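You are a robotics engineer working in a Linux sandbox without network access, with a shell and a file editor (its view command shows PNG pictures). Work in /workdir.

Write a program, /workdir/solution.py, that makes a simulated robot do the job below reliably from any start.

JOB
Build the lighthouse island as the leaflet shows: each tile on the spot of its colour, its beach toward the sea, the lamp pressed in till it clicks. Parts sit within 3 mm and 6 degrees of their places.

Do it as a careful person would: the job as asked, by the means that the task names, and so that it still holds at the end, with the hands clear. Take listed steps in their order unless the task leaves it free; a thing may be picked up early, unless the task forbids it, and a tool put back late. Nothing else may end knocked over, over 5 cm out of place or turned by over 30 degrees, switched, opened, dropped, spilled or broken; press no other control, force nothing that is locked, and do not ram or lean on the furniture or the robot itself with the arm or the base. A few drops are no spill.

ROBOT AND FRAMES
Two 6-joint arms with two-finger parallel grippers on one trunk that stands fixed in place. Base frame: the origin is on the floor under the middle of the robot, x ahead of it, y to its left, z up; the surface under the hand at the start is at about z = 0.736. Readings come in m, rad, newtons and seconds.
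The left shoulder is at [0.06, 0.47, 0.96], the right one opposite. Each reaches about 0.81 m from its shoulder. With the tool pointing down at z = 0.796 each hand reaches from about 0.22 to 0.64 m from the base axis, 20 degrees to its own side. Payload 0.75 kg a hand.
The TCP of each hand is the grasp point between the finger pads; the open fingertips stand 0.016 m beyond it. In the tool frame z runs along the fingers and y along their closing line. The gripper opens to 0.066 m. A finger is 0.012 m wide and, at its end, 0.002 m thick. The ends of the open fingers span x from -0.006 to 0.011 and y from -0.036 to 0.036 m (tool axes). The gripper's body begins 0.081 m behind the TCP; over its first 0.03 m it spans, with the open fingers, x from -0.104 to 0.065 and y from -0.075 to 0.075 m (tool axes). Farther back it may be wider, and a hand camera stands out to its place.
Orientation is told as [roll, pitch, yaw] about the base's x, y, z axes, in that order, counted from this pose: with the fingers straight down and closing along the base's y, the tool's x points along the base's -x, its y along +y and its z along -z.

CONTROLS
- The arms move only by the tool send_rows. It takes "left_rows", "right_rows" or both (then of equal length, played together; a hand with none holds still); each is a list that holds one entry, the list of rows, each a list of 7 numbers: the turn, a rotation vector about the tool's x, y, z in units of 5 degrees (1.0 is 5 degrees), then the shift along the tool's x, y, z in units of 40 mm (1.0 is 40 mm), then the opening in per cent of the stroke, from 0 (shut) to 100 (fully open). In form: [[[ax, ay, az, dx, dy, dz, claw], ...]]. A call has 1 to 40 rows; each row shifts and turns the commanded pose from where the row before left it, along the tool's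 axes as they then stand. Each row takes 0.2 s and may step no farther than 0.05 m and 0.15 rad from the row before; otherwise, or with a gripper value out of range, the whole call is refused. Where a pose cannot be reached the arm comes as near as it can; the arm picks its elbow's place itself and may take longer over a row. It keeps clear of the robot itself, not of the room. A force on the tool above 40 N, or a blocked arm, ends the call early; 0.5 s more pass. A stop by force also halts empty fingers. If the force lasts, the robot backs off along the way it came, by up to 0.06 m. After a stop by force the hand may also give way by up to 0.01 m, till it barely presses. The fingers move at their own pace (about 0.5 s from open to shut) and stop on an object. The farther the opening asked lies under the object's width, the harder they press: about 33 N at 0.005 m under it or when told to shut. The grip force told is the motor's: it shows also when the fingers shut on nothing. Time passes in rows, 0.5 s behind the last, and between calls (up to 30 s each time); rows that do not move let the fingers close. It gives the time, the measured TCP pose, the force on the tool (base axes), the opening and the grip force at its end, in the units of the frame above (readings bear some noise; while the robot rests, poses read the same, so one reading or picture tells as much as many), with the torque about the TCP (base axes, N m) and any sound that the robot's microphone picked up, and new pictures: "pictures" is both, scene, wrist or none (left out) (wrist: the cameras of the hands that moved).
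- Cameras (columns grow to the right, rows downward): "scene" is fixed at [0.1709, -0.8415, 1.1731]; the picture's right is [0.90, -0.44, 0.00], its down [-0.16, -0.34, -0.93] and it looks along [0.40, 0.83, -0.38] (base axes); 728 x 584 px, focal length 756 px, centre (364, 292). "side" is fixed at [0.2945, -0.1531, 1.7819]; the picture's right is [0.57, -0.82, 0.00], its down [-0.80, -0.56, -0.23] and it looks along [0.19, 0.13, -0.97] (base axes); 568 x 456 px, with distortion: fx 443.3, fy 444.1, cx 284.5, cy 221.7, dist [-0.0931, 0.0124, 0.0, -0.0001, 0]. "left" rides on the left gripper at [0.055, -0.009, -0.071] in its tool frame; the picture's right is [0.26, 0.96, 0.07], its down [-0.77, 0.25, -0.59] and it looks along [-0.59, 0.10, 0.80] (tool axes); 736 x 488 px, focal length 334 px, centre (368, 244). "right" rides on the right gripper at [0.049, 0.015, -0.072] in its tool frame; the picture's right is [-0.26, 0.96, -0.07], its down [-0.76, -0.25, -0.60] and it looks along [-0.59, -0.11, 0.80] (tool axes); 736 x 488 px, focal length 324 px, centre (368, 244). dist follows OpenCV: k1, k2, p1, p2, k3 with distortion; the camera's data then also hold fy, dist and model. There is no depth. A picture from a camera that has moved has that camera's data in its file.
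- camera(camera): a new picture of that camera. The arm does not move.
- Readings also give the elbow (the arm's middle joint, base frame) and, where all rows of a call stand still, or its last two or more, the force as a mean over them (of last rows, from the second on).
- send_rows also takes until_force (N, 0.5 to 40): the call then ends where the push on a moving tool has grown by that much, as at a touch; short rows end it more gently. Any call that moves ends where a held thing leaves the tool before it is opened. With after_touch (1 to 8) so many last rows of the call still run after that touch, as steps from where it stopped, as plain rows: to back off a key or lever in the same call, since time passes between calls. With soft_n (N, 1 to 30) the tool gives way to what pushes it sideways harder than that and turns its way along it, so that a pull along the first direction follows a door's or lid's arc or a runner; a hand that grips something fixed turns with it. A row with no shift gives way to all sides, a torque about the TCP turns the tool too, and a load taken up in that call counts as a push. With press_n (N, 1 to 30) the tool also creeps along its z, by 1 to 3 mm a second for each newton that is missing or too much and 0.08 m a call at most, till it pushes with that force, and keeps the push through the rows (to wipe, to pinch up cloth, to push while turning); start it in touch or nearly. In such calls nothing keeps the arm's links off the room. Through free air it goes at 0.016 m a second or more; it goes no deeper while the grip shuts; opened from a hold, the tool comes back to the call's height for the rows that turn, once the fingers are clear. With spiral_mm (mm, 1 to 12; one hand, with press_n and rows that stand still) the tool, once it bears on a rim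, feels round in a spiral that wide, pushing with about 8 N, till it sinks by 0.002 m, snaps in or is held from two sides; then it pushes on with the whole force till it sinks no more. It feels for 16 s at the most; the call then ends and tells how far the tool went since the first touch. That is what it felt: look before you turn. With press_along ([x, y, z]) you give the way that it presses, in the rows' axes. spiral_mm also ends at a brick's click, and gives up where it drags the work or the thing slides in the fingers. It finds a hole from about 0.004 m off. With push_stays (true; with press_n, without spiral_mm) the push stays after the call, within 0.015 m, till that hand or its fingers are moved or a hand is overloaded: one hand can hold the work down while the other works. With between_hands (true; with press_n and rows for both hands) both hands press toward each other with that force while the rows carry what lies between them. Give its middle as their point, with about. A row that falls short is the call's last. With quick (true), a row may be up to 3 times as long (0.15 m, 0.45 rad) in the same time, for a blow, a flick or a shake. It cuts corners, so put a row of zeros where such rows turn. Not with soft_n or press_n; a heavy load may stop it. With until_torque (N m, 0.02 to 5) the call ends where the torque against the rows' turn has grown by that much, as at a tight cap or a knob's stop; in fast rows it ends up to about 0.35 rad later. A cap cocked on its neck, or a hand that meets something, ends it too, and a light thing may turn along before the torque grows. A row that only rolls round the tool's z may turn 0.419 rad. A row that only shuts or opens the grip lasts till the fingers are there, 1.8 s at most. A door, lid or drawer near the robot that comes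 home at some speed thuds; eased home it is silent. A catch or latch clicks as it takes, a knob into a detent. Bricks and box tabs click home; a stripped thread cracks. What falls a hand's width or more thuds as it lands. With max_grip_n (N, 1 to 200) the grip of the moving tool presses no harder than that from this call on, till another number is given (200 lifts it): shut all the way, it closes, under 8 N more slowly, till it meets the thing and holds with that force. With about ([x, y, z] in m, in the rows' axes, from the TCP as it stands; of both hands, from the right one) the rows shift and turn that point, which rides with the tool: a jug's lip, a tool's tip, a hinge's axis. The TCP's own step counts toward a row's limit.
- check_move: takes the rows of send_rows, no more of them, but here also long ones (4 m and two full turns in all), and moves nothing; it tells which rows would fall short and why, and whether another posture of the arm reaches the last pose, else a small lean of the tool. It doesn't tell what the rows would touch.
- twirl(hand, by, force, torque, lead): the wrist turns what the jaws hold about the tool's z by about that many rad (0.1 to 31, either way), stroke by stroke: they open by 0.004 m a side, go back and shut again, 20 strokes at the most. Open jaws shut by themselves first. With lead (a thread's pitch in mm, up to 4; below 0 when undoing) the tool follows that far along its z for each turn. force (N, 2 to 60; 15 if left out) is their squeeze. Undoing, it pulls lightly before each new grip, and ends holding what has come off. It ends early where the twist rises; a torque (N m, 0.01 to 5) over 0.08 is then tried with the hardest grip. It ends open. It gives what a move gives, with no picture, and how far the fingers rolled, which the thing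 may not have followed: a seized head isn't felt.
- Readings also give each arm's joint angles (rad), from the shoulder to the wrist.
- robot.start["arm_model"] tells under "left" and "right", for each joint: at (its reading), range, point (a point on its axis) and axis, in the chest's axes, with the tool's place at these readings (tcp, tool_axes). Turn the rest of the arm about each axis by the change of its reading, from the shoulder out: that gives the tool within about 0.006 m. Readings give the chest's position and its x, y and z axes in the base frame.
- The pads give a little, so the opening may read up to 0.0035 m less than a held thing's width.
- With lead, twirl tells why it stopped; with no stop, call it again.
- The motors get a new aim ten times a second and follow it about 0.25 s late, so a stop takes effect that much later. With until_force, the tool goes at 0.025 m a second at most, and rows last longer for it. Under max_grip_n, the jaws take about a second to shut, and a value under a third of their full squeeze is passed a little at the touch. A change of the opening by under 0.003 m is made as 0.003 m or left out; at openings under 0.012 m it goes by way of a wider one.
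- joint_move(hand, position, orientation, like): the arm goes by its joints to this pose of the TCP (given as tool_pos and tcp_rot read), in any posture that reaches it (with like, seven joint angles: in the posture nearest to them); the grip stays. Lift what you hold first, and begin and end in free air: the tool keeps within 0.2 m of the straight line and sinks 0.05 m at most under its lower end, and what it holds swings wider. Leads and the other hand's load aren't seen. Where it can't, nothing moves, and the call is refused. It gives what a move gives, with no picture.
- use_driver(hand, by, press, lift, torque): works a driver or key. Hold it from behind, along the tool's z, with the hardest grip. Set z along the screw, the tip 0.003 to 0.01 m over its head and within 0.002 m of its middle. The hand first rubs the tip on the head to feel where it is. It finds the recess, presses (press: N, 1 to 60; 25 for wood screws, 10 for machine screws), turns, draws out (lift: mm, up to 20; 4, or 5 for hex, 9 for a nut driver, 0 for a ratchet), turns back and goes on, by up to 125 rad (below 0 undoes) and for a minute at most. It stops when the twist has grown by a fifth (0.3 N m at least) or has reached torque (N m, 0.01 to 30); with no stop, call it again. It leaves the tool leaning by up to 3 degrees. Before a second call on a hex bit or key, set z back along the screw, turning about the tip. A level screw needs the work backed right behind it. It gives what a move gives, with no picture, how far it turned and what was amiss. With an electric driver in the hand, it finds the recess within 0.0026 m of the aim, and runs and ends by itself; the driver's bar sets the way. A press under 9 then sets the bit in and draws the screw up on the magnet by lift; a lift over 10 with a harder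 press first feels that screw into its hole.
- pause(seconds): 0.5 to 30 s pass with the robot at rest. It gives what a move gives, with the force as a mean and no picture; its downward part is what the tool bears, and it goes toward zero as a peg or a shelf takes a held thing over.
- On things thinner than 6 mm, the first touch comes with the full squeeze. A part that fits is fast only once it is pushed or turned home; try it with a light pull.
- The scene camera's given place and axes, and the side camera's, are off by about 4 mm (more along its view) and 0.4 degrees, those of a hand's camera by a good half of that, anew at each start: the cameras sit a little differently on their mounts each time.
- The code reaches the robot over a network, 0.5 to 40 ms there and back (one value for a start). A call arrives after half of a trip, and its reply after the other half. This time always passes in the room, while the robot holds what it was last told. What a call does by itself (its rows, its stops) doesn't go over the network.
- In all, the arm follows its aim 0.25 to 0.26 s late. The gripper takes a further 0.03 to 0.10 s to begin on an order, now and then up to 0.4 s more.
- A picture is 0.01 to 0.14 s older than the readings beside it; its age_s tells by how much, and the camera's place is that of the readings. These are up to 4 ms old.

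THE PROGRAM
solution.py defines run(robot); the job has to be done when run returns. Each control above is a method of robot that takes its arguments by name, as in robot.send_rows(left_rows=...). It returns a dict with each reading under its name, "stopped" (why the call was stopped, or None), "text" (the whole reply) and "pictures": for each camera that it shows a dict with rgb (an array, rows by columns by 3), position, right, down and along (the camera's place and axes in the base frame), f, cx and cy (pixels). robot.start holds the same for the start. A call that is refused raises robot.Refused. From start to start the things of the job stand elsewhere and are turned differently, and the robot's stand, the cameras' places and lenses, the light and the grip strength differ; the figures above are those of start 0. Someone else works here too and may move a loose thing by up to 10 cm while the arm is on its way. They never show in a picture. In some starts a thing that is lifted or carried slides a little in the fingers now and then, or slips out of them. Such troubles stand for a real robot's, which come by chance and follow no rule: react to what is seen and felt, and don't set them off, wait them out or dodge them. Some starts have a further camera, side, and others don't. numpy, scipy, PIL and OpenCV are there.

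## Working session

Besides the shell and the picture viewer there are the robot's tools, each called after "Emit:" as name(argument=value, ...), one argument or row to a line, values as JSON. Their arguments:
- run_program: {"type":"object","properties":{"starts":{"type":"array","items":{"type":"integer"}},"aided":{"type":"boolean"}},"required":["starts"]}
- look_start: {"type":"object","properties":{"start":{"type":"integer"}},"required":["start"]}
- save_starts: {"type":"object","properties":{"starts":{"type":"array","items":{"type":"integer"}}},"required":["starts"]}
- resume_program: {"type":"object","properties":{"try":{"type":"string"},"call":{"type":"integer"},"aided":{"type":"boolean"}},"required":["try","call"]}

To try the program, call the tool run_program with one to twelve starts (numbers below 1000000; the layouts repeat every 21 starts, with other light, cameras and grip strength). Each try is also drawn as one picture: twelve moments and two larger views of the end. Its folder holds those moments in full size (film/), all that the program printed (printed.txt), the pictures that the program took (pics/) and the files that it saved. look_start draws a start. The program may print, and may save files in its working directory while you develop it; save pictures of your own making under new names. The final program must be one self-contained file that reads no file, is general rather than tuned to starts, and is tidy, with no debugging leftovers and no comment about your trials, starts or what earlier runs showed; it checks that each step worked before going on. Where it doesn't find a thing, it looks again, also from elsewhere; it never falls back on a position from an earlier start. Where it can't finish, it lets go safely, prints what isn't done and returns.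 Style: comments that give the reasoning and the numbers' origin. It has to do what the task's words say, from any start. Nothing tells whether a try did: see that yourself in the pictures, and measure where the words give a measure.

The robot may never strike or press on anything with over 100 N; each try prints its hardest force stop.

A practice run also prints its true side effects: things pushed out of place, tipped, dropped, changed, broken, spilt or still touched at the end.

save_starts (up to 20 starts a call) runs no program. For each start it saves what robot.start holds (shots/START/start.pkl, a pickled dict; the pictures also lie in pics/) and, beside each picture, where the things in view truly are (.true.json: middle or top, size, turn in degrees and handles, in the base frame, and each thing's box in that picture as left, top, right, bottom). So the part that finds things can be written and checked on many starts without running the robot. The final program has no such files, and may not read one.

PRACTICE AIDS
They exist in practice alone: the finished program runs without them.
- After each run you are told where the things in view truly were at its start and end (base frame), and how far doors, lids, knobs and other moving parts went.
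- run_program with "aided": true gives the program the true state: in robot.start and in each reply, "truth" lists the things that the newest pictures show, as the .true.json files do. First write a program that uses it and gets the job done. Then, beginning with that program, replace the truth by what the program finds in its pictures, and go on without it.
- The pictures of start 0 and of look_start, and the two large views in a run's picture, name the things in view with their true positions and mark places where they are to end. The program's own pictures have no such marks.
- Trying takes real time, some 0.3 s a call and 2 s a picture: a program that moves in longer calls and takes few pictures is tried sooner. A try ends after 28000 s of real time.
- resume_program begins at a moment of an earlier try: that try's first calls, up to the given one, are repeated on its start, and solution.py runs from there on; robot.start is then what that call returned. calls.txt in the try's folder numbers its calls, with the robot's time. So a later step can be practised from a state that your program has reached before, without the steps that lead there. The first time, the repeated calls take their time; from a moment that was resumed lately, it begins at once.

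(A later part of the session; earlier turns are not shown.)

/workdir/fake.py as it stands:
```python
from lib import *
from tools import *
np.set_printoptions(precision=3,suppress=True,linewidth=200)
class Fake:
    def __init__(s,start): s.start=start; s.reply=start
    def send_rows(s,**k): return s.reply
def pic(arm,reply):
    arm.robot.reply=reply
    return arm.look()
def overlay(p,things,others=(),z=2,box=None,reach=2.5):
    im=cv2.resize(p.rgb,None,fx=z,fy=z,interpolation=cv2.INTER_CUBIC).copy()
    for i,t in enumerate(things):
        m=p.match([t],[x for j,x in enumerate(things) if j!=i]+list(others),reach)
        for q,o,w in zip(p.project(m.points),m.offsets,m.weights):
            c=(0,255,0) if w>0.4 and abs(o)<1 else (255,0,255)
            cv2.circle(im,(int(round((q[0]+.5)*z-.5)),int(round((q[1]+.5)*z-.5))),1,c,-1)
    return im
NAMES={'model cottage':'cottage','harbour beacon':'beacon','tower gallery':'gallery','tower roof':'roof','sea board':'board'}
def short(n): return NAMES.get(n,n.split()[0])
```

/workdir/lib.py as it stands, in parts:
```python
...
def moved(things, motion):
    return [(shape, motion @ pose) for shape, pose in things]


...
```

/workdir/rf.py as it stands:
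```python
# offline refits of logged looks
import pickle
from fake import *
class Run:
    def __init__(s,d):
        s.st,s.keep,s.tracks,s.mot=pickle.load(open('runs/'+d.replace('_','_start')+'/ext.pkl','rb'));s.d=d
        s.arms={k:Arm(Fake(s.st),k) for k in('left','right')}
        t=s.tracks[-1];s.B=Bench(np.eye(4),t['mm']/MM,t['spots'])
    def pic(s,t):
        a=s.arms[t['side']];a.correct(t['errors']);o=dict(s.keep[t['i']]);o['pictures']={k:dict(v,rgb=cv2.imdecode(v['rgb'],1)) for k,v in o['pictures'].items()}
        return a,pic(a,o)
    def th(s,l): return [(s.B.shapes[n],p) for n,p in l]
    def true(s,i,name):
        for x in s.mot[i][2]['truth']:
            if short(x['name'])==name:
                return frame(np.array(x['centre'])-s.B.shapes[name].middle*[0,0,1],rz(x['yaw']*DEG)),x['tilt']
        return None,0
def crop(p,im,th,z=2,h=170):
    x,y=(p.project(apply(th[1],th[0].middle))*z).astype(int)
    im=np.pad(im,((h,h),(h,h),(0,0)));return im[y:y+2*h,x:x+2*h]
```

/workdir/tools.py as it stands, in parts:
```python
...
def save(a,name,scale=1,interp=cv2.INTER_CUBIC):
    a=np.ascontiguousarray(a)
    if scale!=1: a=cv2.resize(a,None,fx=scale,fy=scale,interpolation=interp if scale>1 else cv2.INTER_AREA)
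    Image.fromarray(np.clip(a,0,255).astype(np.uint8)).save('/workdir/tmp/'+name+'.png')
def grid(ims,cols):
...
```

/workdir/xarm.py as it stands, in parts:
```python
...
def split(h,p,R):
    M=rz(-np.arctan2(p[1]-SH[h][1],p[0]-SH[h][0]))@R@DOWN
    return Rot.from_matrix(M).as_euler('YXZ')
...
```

Emit:
run_program(
  starts=[3,7,11,18,5,19],
  aided=true,
)

```text
start 3: the program ran to its end; ended at 1339 s after 659 calls; force stops 0; side effects: none; picture: runs/015_start3/film.png
truly, at the start (base frame, m): sea board middle [0.55, -0.002, 0.74], turned -173.0 degrees; rock tile middle [0.546, 0.254, 0.747], turned 69.0 degrees; harbour tile middle [0.631, 0.222, 0.749], turned 32.0 degrees; field tile middle [0.488, 0.217, 0.755], turned -51.0 degrees; forest tile middle [0.522, 0.416, 0.761], turned 96.0 degrees; crag tile middle [0.635, 0.339, 0.755], turned -125.0 degrees; heath tile middle [0.443, 0.337, 0.755], turned 100.0 degrees; garden tile middle [0.437, 0.408, 0.748], turned 42.0 degrees; model cottage middle [0.563, 0.31, 0.752], turned 3.0 degrees; harbour beacon middle [0.629, 0.388, 0.755], turned 42.0 degrees; wide tower storey middle [0.679, -0.175, 0.762], turned 27.0 degrees; red tower storey middle [0.552, -0.175, 0.761], turned 125.0 degrees; slim tower storey middle [0.683, -0.28, 0.759], turned 111.0 degrees; tower gallery middle [0.58, -0.392, 0.747], turned 75.0 degrees; lantern glass middle [0.548, -0.288, 0.751], turned 39.0 degrees; tower roof middle [0.682, -0.352, 0.753], turned 64.0 degrees
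truly, at the end (base frame, m): sea board middle [0.33, 0.024, 0.74], turned -171.0 degrees; rock tile middle [0.33, 0.025, 0.754], turned 9.0 degrees; harbour tile middle [0.321, 0.078, 0.756], turned -171.0 degrees; field tile middle [0.279, 0.044, 0.762], turned -111.0 degrees; forest tile middle [0.287, -0.01, 0.768], turned -51.0 degrees; crag tile middle [0.338, -0.03, 0.762], turned 9.0 degrees; heath tile middle [0.38, 0.004, 0.762], turned 69.0 degrees; garden tile middle [0.372, 0.058, 0.755], turned 129.0 degrees; model cottage middle [0.369, 0.056, 0.772], turned -51.0 degrees; harbour beacon middle [0.322, 0.074, 0.776], turned 92.0 degrees; wide tower storey middle [0.33, 0.025, 0.783], turned 15.0 degrees; red tower storey middle [0.33, 0.026, 0.826], turned 156.0 degrees; slim tower storey middle [0.33, 0.026, 0.865], turned -160.0 degrees; tower gallery middle [0.329, 0.026, 0.89], turned -128.0 degrees; lantern glass middle [0.548, -0.288, 0.751], turned 39.0 degrees; tower roof middle [0.682, -0.352, 0.753], turned 64.0 degrees
 659 1339 Not in place: lamp, lantern glass, roof

start 7: the program ran to its end; ended at 1861 s after 802 calls; force stops 0; side effects: none; picture: runs/015_start7/film.png
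truly, at the start (base frame, m): sea board middle [0.505, -0.048, 0.749], turned -91.0 degrees; rock tile middle [0.387, 0.324, 0.756], turned 95.0 degrees; harbour tile middle [0.572, 0.148, 0.758], turned -51.0 degrees; field tile middle [0.581, 0.266, 0.764], turned -172.0 degrees; forest tile middle [0.475, 0.347, 0.771], turned 13.0 degrees; crag tile middle [0.496, 0.13, 0.765], turned -131.0 degrees; heath tile middle [0.391, 0.143, 0.764], turned 41.0 degrees; garden tile middle [0.41, 0.217, 0.757], turned 32.0 degrees; model cottage middle [0.499, 0.221, 0.761], turned 53.0 degrees; harbour beacon middle [0.574, 0.316, 0.765], turned -54.0 degrees; wide tower storey middle [0.592, -0.456, 0.772], turned -101.0 degrees; red tower storey middle [0.644, -0.31, 0.771], turned -76.0 degrees; slim tower storey middle [0.61, -0.374, 0.769], turned 101.0 degrees; tower gallery middle [0.538, -0.401, 0.756], turned -132.0 degrees; lantern glass middle [0.547, -0.348, 0.761], turned 33.0 degrees; tower roof middle [0.551, -0.29, 0.762], turned 49.0 degrees
truly, at the end (base frame, m): sea board middle [0.312, -0.033, 0.749], turned -89.0 degrees; rock tile middle [0.312, -0.033, 0.763], turned -29.0 degrees; harbour tile middle [0.254, -0.034, 0.765], turned -89.0 degrees; field tile middle [0.284, -0.084, 0.772], turned -29.0 degrees; forest tile middle [0.343, -0.083, 0.778], turned 31.0 degrees; crag tile middle [0.371, -0.032, 0.772], turned 91.0 degrees; heath tile middle [0.34, 0.018, 0.772], turned 151.0 degrees; garden tile middle [0.282, 0.018, 0.764], turned -150.0 degrees; model cottage middle [0.284, 0.014, 0.783], turned 30.0 degrees; harbour beacon middle [0.259, -0.034, 0.787], turned 62.0 degrees; wide tower storey middle [0.312, -0.033, 0.794],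 turned 98.0 degrees; red tower storey middle [0.312, -0.032, 0.84], turned 2.0 degrees; slim tower storey middle [0.313, -0.032, 0.882], turned 154.0 degrees; tower gallery middle [0.313, -0.033, 0.909], turned 50.0 degrees; lantern glass middle [0.547, -0.348, 0.761], turned 33.0 degrees; tower roof middle [0.551, -0.29, 0.762], turned 49.0 degrees
 802 1860 Not in place: lamp, lantern glass, roof

start 11: the program ran to its end; ended at 805 s after 396 calls; force stops 7, the hardest at 45 N; side effects: none; picture: runs/015_start11/film.png
truly, at the start (base frame, m): sea board middle [0.523, -0.05, 0.753], turned -75.0 degrees; rock tile middle [0.438, 0.142, 0.76], turned -70.0 degrees; harbour tile middle [0.558, 0.13, 0.762], turned 56.0 degrees; field tile middle [0.546, 0.308, 0.767], turned 150.0 degrees; forest tile middle [0.448, 0.294, 0.774], turned 116.0 degrees; crag tile middle [0.445, 0.216, 0.768], turned -83.0 degrees; heath tile middle [0.64, 0.139, 0.767], turned -45.0 degrees; garden tile middle [0.612, 0.22, 0.761], turned -111.0 degrees; model cottage middle [0.528, 0.254, 0.764], turned -154.0 degrees; harbour beacon middle [0.617, 0.302, 0.768], turned 31.0 degrees; wide tower storey middle [0.562, -0.227, 0.775], turned 41.0 degrees; red tower storey middle [0.647, -0.369, 0.774], turned 44.0 degrees; slim tower storey middle [0.518, -0.257, 0.772], turned -32.0 degrees; tower gallery middle [0.556, -0.42, 0.76], turned -31.0 degrees; lantern glass middle [0.535, -0.299, 0.764], turned -127.0 degrees; tower roof middle [0.604, -0.317, 0.766], turned 116.0 degrees
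truly, at the end (base frame, m): sea board middle [0.331, -0.054, 0.753], turned -76.0 degrees; rock tile middle [0.331, -0.054, 0.767], turned -16.0 degrees; harbour tile middle [0.278, -0.067, 0.768], turned -77.0 degrees; field tile middle [0.316, -0.106, 0.774], turned -16.0 degrees; forest tile middle [0.369, -0.093, 0.78], turned 45.0 degrees; crag tile middle [0.384, -0.041, 0.775], turned 104.0 degrees; heath tile middle [0.346, -0.002, 0.774], turned 164.0 degrees; garden tile middle [0.293, -0.015, 0.767], turned -136.0 degrees; model cottage middle [0.528, 0.254, 0.764], turned -154.0 degrees; harbour beacon middle [0.649, 0.313, 0.755], turned -159.0 degrees; wide tower storey middle [0.562, -0.227, 0.775], turned 41.0 degrees; red tower storey middle [0.647, -0.369, 0.774], turned 44.0 degrees; slim tower storey middle [0.518, -0.257, 0.772], turned -32.0 degrees; tower gallery middle [0.556, -0.42, 0.76], turned -31.0 degrees; lantern glass middle [0.535, -0.299, 0.764], turned -127.0 degrees; tower roof middle [0.604, -0.317, 0.766], turned 116.0 degrees
 396  805 Not in place: beacon, cottage, wide storey, red storey, slim storey, gallery, lamp, lantern glass, roof

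start 18: the program ran to its end; ended at 1660 s after 718 calls; force stops 0; side effects: none; picture: runs/015_start18/film.png
truly, at the start (base frame, m): sea board middle [0.5, -0.04, 0.751], turned -95.0 degrees; rock tile middle [0.44, 0.35, 0.759], turned 158.0 degrees; harbour tile middle [0.438, 0.149, 0.76], turned -122.0 degrees; field tile middle [0.59, 0.241, 0.767], turned 57.0 degrees; forest tile middle [0.607, 0.153, 0.773], turned -75.0 degrees; crag tile middle [0.413, 0.276, 0.767], turned 160.0 degrees; heath tile middle [0.517, 0.133, 0.767], turned 105.0 degrees; garden tile middle [0.509, 0.323, 0.759], turned -173.0 degrees; model cottage middle [0.502, 0.232, 0.763], turned 101.0 degrees; harbour beacon middle [0.613, 0.308, 0.767], turned 89.0 degrees; wide tower storey middle [0.609, -0.461, 0.774], turned 66.0 degrees; red tower storey middle [0.595, -0.276, 0.773], turned -129.0 degrees; slim tower storey middle [0.578, -0.366, 0.771], turned -121.0 degrees; tower gallery middle [0.536, -0.471, 0.758], turned 27.0 degrees; lantern glass middle [0.517, -0.355, 0.763], turned -130.0 degrees; tower roof middle [0.513, -0.283, 0.764], turned 47.0 degrees
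truly, at the end (base frame, m): sea board middle [0.309, -0.005, 0.751], turned -94.0 degrees; rock tile middle [0.309, -0.005, 0.766], turned -34.0 degrees; harbour tile middle [0.251, -0.001, 0.768], turned -94.0 degrees; field tile middle [0.277, -0.052, 0.774], turned -34.0 degrees; forest tile middle [0.334, -0.056, 0.78], turned 26.0 degrees; crag tile middle [0.366, -0.009, 0.774], turned 86.0 degrees; heath tile middle [0.341, 0.043, 0.774], turned 146.0 degrees; garden tile middle [0.283, 0.046, 0.767], turned -154.0 degrees; model cottage middle [0.285, 0.043, 0.784], turned -154.0 degrees; harbour beacon middle [0.255, -0.002, 0.789], turned 93.0 degrees; wide tower storey middle [0.309, -0.005, 0.796], turned -99.0 degrees; red tower storey middle [0.31, -0.005, 0.84], turned -92.0 degrees; slim tower storey middle [0.31, -0.005, 0.881], turned -62.0 degrees; tower gallery middle [0.31, -0.005, 0.908], turned 124.0 degrees; lantern glass middle [0.517, -0.355, 0.763], turned -130.0 degrees; tower roof middle [0.513, -0.283, 0.764], turned 47.0 degrees
 718 1660 Not in place: lamp, lantern glass, roof

start 5: the program ran to its end; ended at 1210 s after 630 calls; force stops 0; side effects: none; picture: runs/015_start5/film.png
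truly, at the start (base frame, m): sea board middle [0.557, -0.021, 0.743], turned -86.0 degrees; rock tile middle [0.626, 0.198, 0.75], turned -114.0 degrees; harbour tile middle [0.443, 0.235, 0.752], turned 133.0 degrees; field tile middle [0.414, 0.32, 0.758], turned -37.0 degrees; forest tile middle [0.482, 0.368, 0.764], turned -117.0 degrees; crag tile middle [0.531, 0.191, 0.758], turned 77.0 degrees; heath tile middle [0.61, 0.285, 0.758], turned -117.0 degrees; garden tile middle [0.445, 0.167, 0.751], turned -107.0 degrees; model cottage middle [0.524, 0.257, 0.754], turned 110.0 degrees; harbour beacon middle [0.568, 0.347, 0.758], turned 160.0 degrees; wide tower storey middle [0.676, -0.39, 0.766], turned -105.0 degrees; red tower storey middle [0.624, -0.24, 0.764], turned 0.0 degrees; slim tower storey middle [0.619, -0.323, 0.762], turned -120.0 degrees; tower gallery middle [0.584, -0.418, 0.75], turned -86.0 degrees; lantern glass middle [0.536, -0.326, 0.754], turned 60.0 degrees; tower roof middle [0.527, -0.252, 0.756], turned 5.0 degrees
truly, at the end (base frame, m): sea board middle [0.298, -0.005, 0.743], turned -85.0 degrees; rock tile middle [0.297, -0.005, 0.757], turned -85.0 degrees; harbour tile middle [0.241, -0.01, 0.759], turned -85.0 degrees; field tile middle [0.274, -0.057, 0.765], turned -25.0 degrees; forest tile middle [0.33, -0.051, 0.771], turned 35.0 degrees; crag tile middle [0.353, -0.001, 0.765], turned 95.0 degrees; heath tile middle [0.321, 0.046, 0.765], turned 155.0 degrees; garden tile middle [0.265, 0.04, 0.758], turned -145.0 degrees; model cottage middle [0.268, 0.037, 0.775], turned -146.0 degrees; harbour beacon middle [0.245, -0.01, 0.779], turned 116.0 degrees; wide tower storey middle [0.298, -0.004, 0.786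], turned 11.0 degrees; red tower storey middle [0.298, -0.004, 0.83], turned 102.0 degrees; slim tower storey middle [0.298, -0.004, 0.87], turned -64.0 degrees; tower gallery middle [0.298, -0.003, 0.895], turned 64.0 degrees; lantern glass middle [0.536, -0.326, 0.754], turned 60.0 degrees; tower roof middle [0.527, -0.252, 0.756], turned 5.0 degrees
 630 1210 Not in place: lamp, lantern glass, roof

start 19: the program ran to its end; ended at 1659 s after 727 calls; force stops 0; side effects: none; picture: runs/015_start19/film.png
truly, at the start (base frame, m): sea board middle [0.497, -0.001, 0.757], turned -96.0 degrees; rock tile middle [0.41, 0.199, 0.765], turned -59.0 degrees; harbour tile middle [0.586, 0.318, 0.767], turned 3.0 degrees; field tile middle [0.503, 0.212, 0.773], turned 114.0 degrees; forest tile middle [0.58, 0.229, 0.78], turned -73.0 degrees; crag tile middle [0.521, 0.39, 0.774], turned 23.0 degrees; heath tile middle [0.417, 0.394, 0.773], turned 87.0 degrees; garden tile middle [0.407, 0.289, 0.766], turned -124.0 degrees; model cottage middle [0.506, 0.313, 0.769], turned -65.0 degrees; harbour beacon middle [0.579, 0.409, 0.774], turned -72.0 degrees; wide tower storey middle [0.58, -0.413, 0.781], turned 43.0 degrees; red tower storey middle [0.589, -0.302, 0.779], turned 0.0 degrees; slim tower storey middle [0.502, -0.25, 0.777], turned -24.0 degrees; tower gallery middle [0.496, -0.4, 0.765], turned -40.0 degrees; lantern glass middle [0.491, -0.298, 0.769], turned 144.0 degrees; tower roof middle [0.559, -0.23, 0.771], turned 166.0 degrees
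truly, at the end (base frame, m): sea board middle [0.315, 0.034, 0.757], turned -95.0 degrees; rock tile middle [0.316, 0.034, 0.772], turned -95.0 degrees; harbour tile middle [0.257, 0.039, 0.774], turned -95.0 degrees; field tile middle [0.282, -0.015, 0.78], turned -35.0 degrees; forest tile middle [0.34, -0.019, 0.787], turned 25.0 degrees; crag tile middle [0.374, 0.03, 0.781], turned 85.0 degrees; heath tile middle [0.349, 0.082, 0.78], turned 145.0 degrees; garden tile middle [0.29, 0.088, 0.773], turned -154.0 degrees; model cottage middle [0.292, 0.084, 0.792], turned -154.0 degrees; harbour beacon middle [0.261, 0.039, 0.796], turned -165.0 degrees; wide tower storey middle [0.316, 0.034, 0.803], turned -142.0 degrees; red tower storey middle [0.316, 0.034, 0.849], turned 32.0 degrees; slim tower storey middle [0.316, 0.033, 0.891], turned -11.0 degrees; tower gallery middle [0.316, 0.033, 0.918], turned 85.0 degrees; lantern glass middle [0.491, -0.298, 0.769], turned 144.0 degrees; tower roof middle [0.559, -0.23, 0.771], turned 166.0 degrees
 727 1658 Not in place: lamp, lantern glass, roof
```

```bash
cd /workdir; grep -h DROPPED runs/015_*/dbg.txt | cut -c12-80 | awk '{print $2,$3,$NF}' | sort | tr '\n' ';'; echo; for s in 3 5; do echo == $s; sed -n '/BEGIN lamp/,$p' runs/015_start$s/dbg.txt | grep -v "like 0.[12]" | cut -c1-135 | head -48; done
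```

```text
beacon 11 0)];beacon 11 90)];beacon 12 90)];beacon 20 0)];beacon 35 0)];beacon 37 90)];cottage 9 89)];crag 37 0)];field 29 0)];field 35 0)];forest 13 0)];forest 26 0)];forest 30 0)];garden 26 0)];garden 35 0)];harbour 23 0)];harbour 28 15)];heath 10 0)];lamp 22 [];lamp 29 [];lamp 35 [];lamp 38 [];lamp 39 [];red 39 0)];rock 14 0)];slim 36 0)];slim 39 0)];wide 13 0)];wide 37 0)];
== 3
 482  998 BEGIN lamp
 485 1006     see_part lamp q0.56 n69 [ 0.5 -0.  -0.1  0.   0.  -1.5]
 487 1009     see_part lamp q0.57 n92 [-0.1  0.  -0.1  0.  -0.  -0. ]
 487 1009     poise 0 [-0.5 -0.  -0.3 -0.2  0.1] -> [-0.5 -0.  -0.3 -0.2  0.1]
 488 1011     shut 11.2
 488 1011   picked cost 0.09 w12.7 tilt15  [ 0.3 -0.4  0.6 -0.1 -0.2 -0.1]
 492 1018     shut 0.0
 492 1018   DROPPED lamp 38 []
 492 1018 setback: forced drop
 496 1023   SEARCH ['lamp']
 505 1049     like 0.37 [ 483.5 -226.5  746.2] tilt 0
 505 1049     like 0.34 [ 483.5 -226.2  745.9] tilt 2
 505 1049 BEGIN lamp
 508 1065     see_part lamp q0.64 n69 [ 0.2  0.1 -0.2  0.  -0.  -0.7]
 510 1068     see_part lamp q0.66 n91 [ 0.3  0.2 -0.1  0.  -0.  -0.1]
 510 1068     poise 0 [ 0.5 -0.3  0.7 -0.3  0.3] -> [ 0.5 -0.3  0.7 -0.3  0.3]
 511 1070     shut 11.2
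 511 1070   picked cost 0.09 w12.7 tilt15  [ 0.  -0.1 -0.4 -0.2  0.1 -0.1]
 514 1078     see_held lamp q0.37 n67 [-0.1 -0.8  0.1 -0.7  0.2 -0. ]
 514 1078     see_island board q0.62 n1055 [-0.  -0.6  1.1 -0.1 -0.1  0.1]
 516 1082     poise 1 [ 0.3 -1.1  2.1  0.3  0.3] -> [-0.2  0.2  1.6  0.3  0.3]
 517 1083     sink 4.6 [ 0.7  0.1 -1.3  0.2  0.5] lead [ -3   3 -15  -2   7   1] F [-10.2   0.2   1.6] w11.2
 518 1085     press 6.0 [ 0.4  0.2 -2.2  0.2  0.5] lead [-1 10 -9  0 12  0] F [ 4.6  0.3 11. ] w11.2
 521 1089 NOT YET lamp
 521 1089 BEGIN lamp
 523 1092     see_island board q0.65 n998 [ 0.  -0.2  1.  -0.  -0.1  0. ]
 523 1092     see_part lamp q0.31 n69 [ 3.6  2.3  0.  -0.  -0.   0. ]
 524 1094     shut 0.0
 532 1104     poise 7 [ 1.9 -1.2  7.3 -0.2  0.1] -> [-0.2  0.4  5.2  0.1  0.1]
 533 1106     sink 8.2 [-1.9  1.1  4.9  0.1  0.5] lead [ 1 28 -6  7  9 -3] F [-8.8 -0.6 13.2] w0.0
 534 1107     press 6.0 [-2.8  1.6  5.   0.1  0.6] lead [-1 11 -3  3  7  1] F [ 2.5  0.4 11.3] w0.0
 535 1108     press 9.0 [-3.   1.9  4.8  0.2  0.7] lead [-2 19 -2  6 12 -1] F [-2.6 -0.4 12.4] w0.0
 536 1110     press 12.0 [-3.2  1.3  4.7  0.2  0.7] lead [-1 27 -2  3 17  0] F [-2.2 -1.8 14.9] w0.0
 537 1111     press 15.0 [-2.   1.8  4.2  0.2  0.5] lead [-2 34  3  7 10 -1] F [-9.7 -1.3 14.5] w0.0
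 538 1112     press 18.0 [-3.5  1.6  4.1  0.3  0.7] lead [-2 41  6  7 18 -3] F [ 6.2 -2.3 24.1] w0.0
 539 1114     press 21.0 [-3.8  2.3  3.7  0.4  0.8] lead [ 1 49  5  4 24 -2] F [ 9.2 -1.  29.3] w0.0
 540 1115     press 24.0 [-3.3  2.4  3.6  0.4  0.7] lead [ 1 57  9  5 23 -3] F [-0.4 -0.4 30.6] w0.0
 541 1116     press 27.0 [-3.1  2.3  3.4  0.4  0.6] lead [ 0 64 13  5 22 -3] F [-2.3 -1.9 31.6] w0.0
 542 1118     press 30.0 [-2.9  2.4  3.3  0.5  0.6] lead [ 0 72 14  6 24 -4] F [ 6.  -0.9 36.5] w0.0
 545 1122 NOT YET lamp
 545 1122 BEGIN lamp
 547 1125     see_island board q0.67 n1001 [-0.2  0.3  0.9 -0.3  0.3 -0.1]
 547 1125     see_part lamp q0.15 n65 [-0.5 -1.  -0.2  0.  -0.  -0. ]
 547 1125     UNSEEN
 547 1125   SEARCH ['lamp']
 572 1204 setback: not to be seen: lamp
 575 1215 BEGIN lamp
 577 1221     see_island board q0.69 n851 [ 0.2 -0.4  1.3 -0.3  0.3  0. ]
== 5
 477  958 BEGIN lamp
 480  968     see_part lamp q0.55 n70 [-0.8  0.6  0.2  0.  -0.   0.7]
 482  971     see_part lamp q0.69 n93 [-0.1 -0.4  0.2  0.   0.   0. ]
 482  971     poise 0 [ 0.4  0.1 -0.1  0.2  0.1] -> [ 0.4  0.1 -0.1  0.2  0.1]
 483  973     shut 11.7
 483  973   picked cost 0.08 w12.9 tilt10  [-0.5  0.3 -0.1  0.   0.2  0.3]
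 487  979     shut 0.0
 487  979   DROPPED lamp 22 []
 487  979 setback: forced drop
 491  985   SEARCH ['lamp']
 500 1005     like 0.34 [ 467.2 -283.1  748.8] tilt 0
 500 1005     like 0.30 [ 467.6 -283.8  747.7] tilt 5
 500 1005 BEGIN lamp
 503 1018     see_part lamp q0.48 n68 [ 0.2  0.   0.1 -0.   0.   0.1]
 505 1021     see_part lamp q0.39 n92 [ 0.2 -0.1  0.1  0.   0.  -0. ]
 505 1021     poise 0 [0.4 0.3 0.6 0.3 0.2] -> [0.4 0.3 0.6 0.3 0.2]
 506 1023     shut 11.3
 506 1023   picked cost 0.10 w12.9 tilt10  [-0.5  0.  -0.3  0.   0.4  0. ]
 509 1032     see_held lamp q0.28 n72 [ 0.3 -0.5  0.6  0.4  0.8 -0. ]
 509 1032     see_island board q0.65 n1600 [-0.9 -0.8  0.3 -0.8 -0.2  0.2]
 512 1036     poise 2 [-0.1 -0.8 -0.6 -0.2  0.3] -> [-0.2  0.   1.1 -0.   0. ]
 513 1038     sink 4.1 [-0.8  0.2 -4.1 -0.1  0.5] lead [-3 -6 -4  3  0 -2] F [0.1 0.4 3.5] w11.3
 514 1039     press 6.0 [-0.9  0.1 -6.1 -0.   0.7] lead [-1  6  1  5 -2 -4] F [-1.  -0.1  8. ] w11.3
 517 1044 NOT YET lamp
 517 1044 BEGIN lamp
 519 1047     see_island board q0.67 n1438 [ 0.3  0.1  0.3 -0.9 -0.1 -0. ]
 519 1047     see_part lamp q0.42 n64 [ 0.7  1.1  0.4 -0.  -0.   0. ]
 520 1049     shut 0.0
 522 1052     poise 1 [-1.   0.   4.1 -0.   0.1] -> [-0.1 -0.2  3.4 -0.1  0.1]
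 523 1054     sink 6.4 [-1.1  0.2  3.7 -0.1  0.2] lead [-1  8  0  3  1 -1] F [-2.3 -0.2  7.8] w0.0
 524 1055     press 6.0 [-1.8  0.2  3.7 -0.1  0.3] lead [-1  9  4  5 -1 -3] F [-2.1 -0.1  9.9] w0.0
 525 1056     press 9.0 [-2.1 -0.3  3.7 -0.1  0.4] lead [-2 16  7  6  2 -5] F [-2.2  0.2 13.1] w0.0
 526 1058     press 12.0 [-2.2 -0.2  3.6 -0.1  0.4] lead [-2 22 10  6  3 -5] F [-0.7 -0.  16.9] w0.0
 527 1059     press 15.0 [-1.6  0.1  2.9 -0.1  0.3] lead [-1 30  9  6  7 -4] F [ 2.9  0.1 20.5] w0.0
 528 1060     press 18.0 [-0.3  0.3  2.6 -0.1  0.1] lead [-1 37 14  7 -2 -3] F [-7.3  0.6 21.2] w0.0
 529 1062     press 21.0 [-1.1 -0.1  2.9 -0.2  0.2] lead [-1 46 15  6  5 -2] F [ 0.1 -1.2 28.5] w0.0
 530 1063     press 24.0 [-0.5  0.2  2.4 -0.1  0.1] lead [-1 51 17  6  3 -2] F [-3.7 -0.3 28.7] w0.0
 531 1064     press 27.0 [-0.2  0.5  2.4 -0.1  0.1] lead [-1 60 19  8  4 -3] F [-8.1 -0.5 31.5] w0.0
 532 1066     press 30.0 [-0.6  0.1  2.5 -0.2  0.2] lead [ 0 67 21  5  8  1] F [-3.6  0.  34.5] w0.0
 535 1070 NOT YET lamp
 535 1070 BEGIN lamp
 537 1073     see_island board q0.45 n1396 [-0.2  0.2 -0.7 -0.3 -0.1  0.1]
 537 1073     see_part lamp q0.42 n69 [-0.5  0.8  0.2  0.  -0.   0. ]
 538 1075     shut 0.0
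 542 1080     poise 3 [-0.5 -0.4  3.7 -0.   0.2] -> [ 0.3 -0.2  3.3 -0.1  0.2]
 543 1082     sink 6.3 [-0.   0.   3.4 -0.   0.2] lead [-3  7  1  8 -3 -5] F [-4.6 -0.6  7.9] w0.0
 544 1083     press 6.0 [-0.8 -0.   3.5 -0.   0.4] lead [-1 12 -1  6  6 -4] F [-1.6 -0.4 11. ] w0.0
 545 1084     press 9.0 [ 0.2  0.   3.  -0.   0.2] lead [-1 18  3  4  2 -3] F [-2.  -0.6 12.2] w0.0
```

```bash
cd /workdir && export OMP_NUM_THREADS=1 && cat > cr.py <<'E'
# crops round a tracked thing, without overlay: cr.py cols zoom half run:name[:i,j]
from rf import *
import sys
cols,z,h=map(int,sys.argv[1:4]);ims=[]
for a in sys.argv[4:]:
    d,n,*k=a.split(':');R=Run(d);L=[t for t in R.tracks if t['things'][0][0]==n]
    for t in ([L[int(i)] for i in k[0].split(',') if int(i)<len(L)] if k else L):
        _,p=R.pic(t);th=moved(R.th(t['things']),t['m'])
        im=crop(p,overlay(p,th,R.th(t['others']),z),th[0],z,h).copy();cv2.putText(im,'%s %d %.2f'%(d,t['i'],t['q']),(3,16),0,.55,(255,255,255),2);ims.append(im)
save(grid(ims,cols),'a',1)
E
python cr.py 6 3 125 015_5:lamp:1,3,4,5,6,7 015_3:lamp:1,3,4,5,6,7 015_7:lamp:1,2,3,4,5,6 015_18:lamp:1,2,3,4,5,6 015_19:lamp:1,2,3,4,5,6;  for s in 7 18 19; do echo == $s; sed -n '/DROPPED lamp/,$p' runs/015_start$s/dbg.txt | grep -v "like 0.1\|poise\|shut" | cut -c1-75 | head -22; done
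```

```text
== 7
 583 1215   DROPPED lamp 35 []
 583 1215 setback: forced drop
 587 1221   SEARCH ['lamp']
 612 1296 setback: not to be seen: lamp
 615 1308 BEGIN lamp
 618 1313     see_part lamp q0.01 n72 [ 0.1 -0.   0.   0.   0.  -0. ]
 618 1313     UNSEEN
 618 1313   SEARCH ['lamp']
 643 1389     like 0.23 [305.5 -94.7 772.9] tilt 87
 643 1389 setback: not to be seen: lamp
 646 1400 BEGIN lamp
 649 1406     see_part lamp q0.00 n72 [ 0.3 -0.2  0.   0.   0.   0. ]
 649 1406     UNSEEN
 649 1406   SEARCH ['lamp']
 674 1481     like 0.24 [307.2 -93.8 770.4] tilt 88
 674 1481 setback: not to be seen: lamp
 677 1492 BEGIN lamp
 680 1498     see_part lamp q0.00 n71 [ 0.1  0.1  0.  -0.   0.   0. ]
 680 1498     UNSEEN
 680 1498   SEARCH ['lamp']
 705 1572 setback: not to be seen: lamp
 708 1582 BEGIN lamp
== 18
 499 1015   DROPPED lamp 29 []
 499 1015 setback: forced drop
 503 1021   SEARCH ['lamp']
 528 1096 setback: not to be seen: lamp
 531 1106 BEGIN lamp
 534 1112     see_part lamp q0.00 n71 [ 0.3  0.   0.  -0.   0.   0. ]
 534 1112     UNSEEN
 534 1112   SEARCH ['lamp']
 559 1188 setback: not to be seen: lamp
 562 1198 BEGIN lamp
 565 1204     see_part lamp q0.00 n71 [-0.3  0.  -0.  -0.  -0.  -0. ]
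 565 1204     UNSEEN
 565 1204   SEARCH ['lamp']
 590 1280 setback: not to be seen: lamp
 593 1291 BEGIN lamp
 596 1296     see_part lamp q0.00 n72 [ 0.3  0.1  0.  -0.   0.  -0. ]
 596 1296     UNSEEN
 596 1296   SEARCH ['lamp']
 621 1372 setback: not to be seen: lamp
 624 1383 BEGIN lamp
 627 1389     see_part lamp q0.00 n72 [-0.1  0.  -0.  -0.  -0.  -0. ]
 627 1389     UNSEEN
== 19
 529 1081   DROPPED lamp 39 []
 529 1081 setback: forced drop
 533 1087   SEARCH ['lamp']
 542 1107     like 0.32 [ 432.1 -255.7  764.7] tilt 0
 542 1107     like 0.33 [ 432.1 -255.6  764.4] tilt 1
 542 1107 BEGIN lamp
 545 1120     see_part lamp q0.53 n88 [ 0.1  0.4  0.1 -0.  -0.   1.3]
 547 1124     see_part lamp q0.57 n103 [-0.3 -0.1 -0.4  0.   0.  -0.2]
 549 1126   picked cost 0.13 w13.6 tilt20  [ 0.6 -1.   1.4  0.1 -0.  -0.3]
 552 1137     see_held lamp q0.40 n97 [-0.2 -0.1 -0.2 -0.4 -0.  -0. ]
 552 1137     see_island board q0.74 n833 [-0.6 -0.6  2.1  0.1  0.2  0.3]
 559 1146     sink 6.2 [-0.5  0.5 -2.3 -0.3  0. ] lead [ 0 -3 -9 -1  2  3] 
 560 1148     press 6.0 [-0.6  0.9 -3.8 -0.3  0. ] lead [ 2 11 -8 -1 11  1]
 563 1152 NOT YET lamp
 563 1152 BEGIN lamp
 565 1155     see_island board q0.74 n748 [-0.  -0.   1.8  0.1  0.3  0. ]
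 565 1155     see_part lamp q0.28 n86 [2.6 3.6 0.1 0.  0.  0. ]
 568 1160     sink 9.0 [-0.5 -1.2  4.6 -0.2  0.5] lead [  0  18 -12  -4   9
 569 1162     press 6.0 [-0.8 -1.3  4.6 -0.2  0.6] lead [ 1 14 -7  0 10  0]
 570 1163     press 9.0 [-0.7 -1.9  4.  -0.2  0.5] lead [ 1 20 -5 -2 12 -1]
 571 1164     press 12.0 [-1.2 -2.4  3.  -0.3  0.2] lead [ 0 21  9 -2  4  0
 572 1166     press 15.0 [-1.9 -2.6  2.8 -0.3  0.5] lead [-1 31 10 -3 12 -1
```

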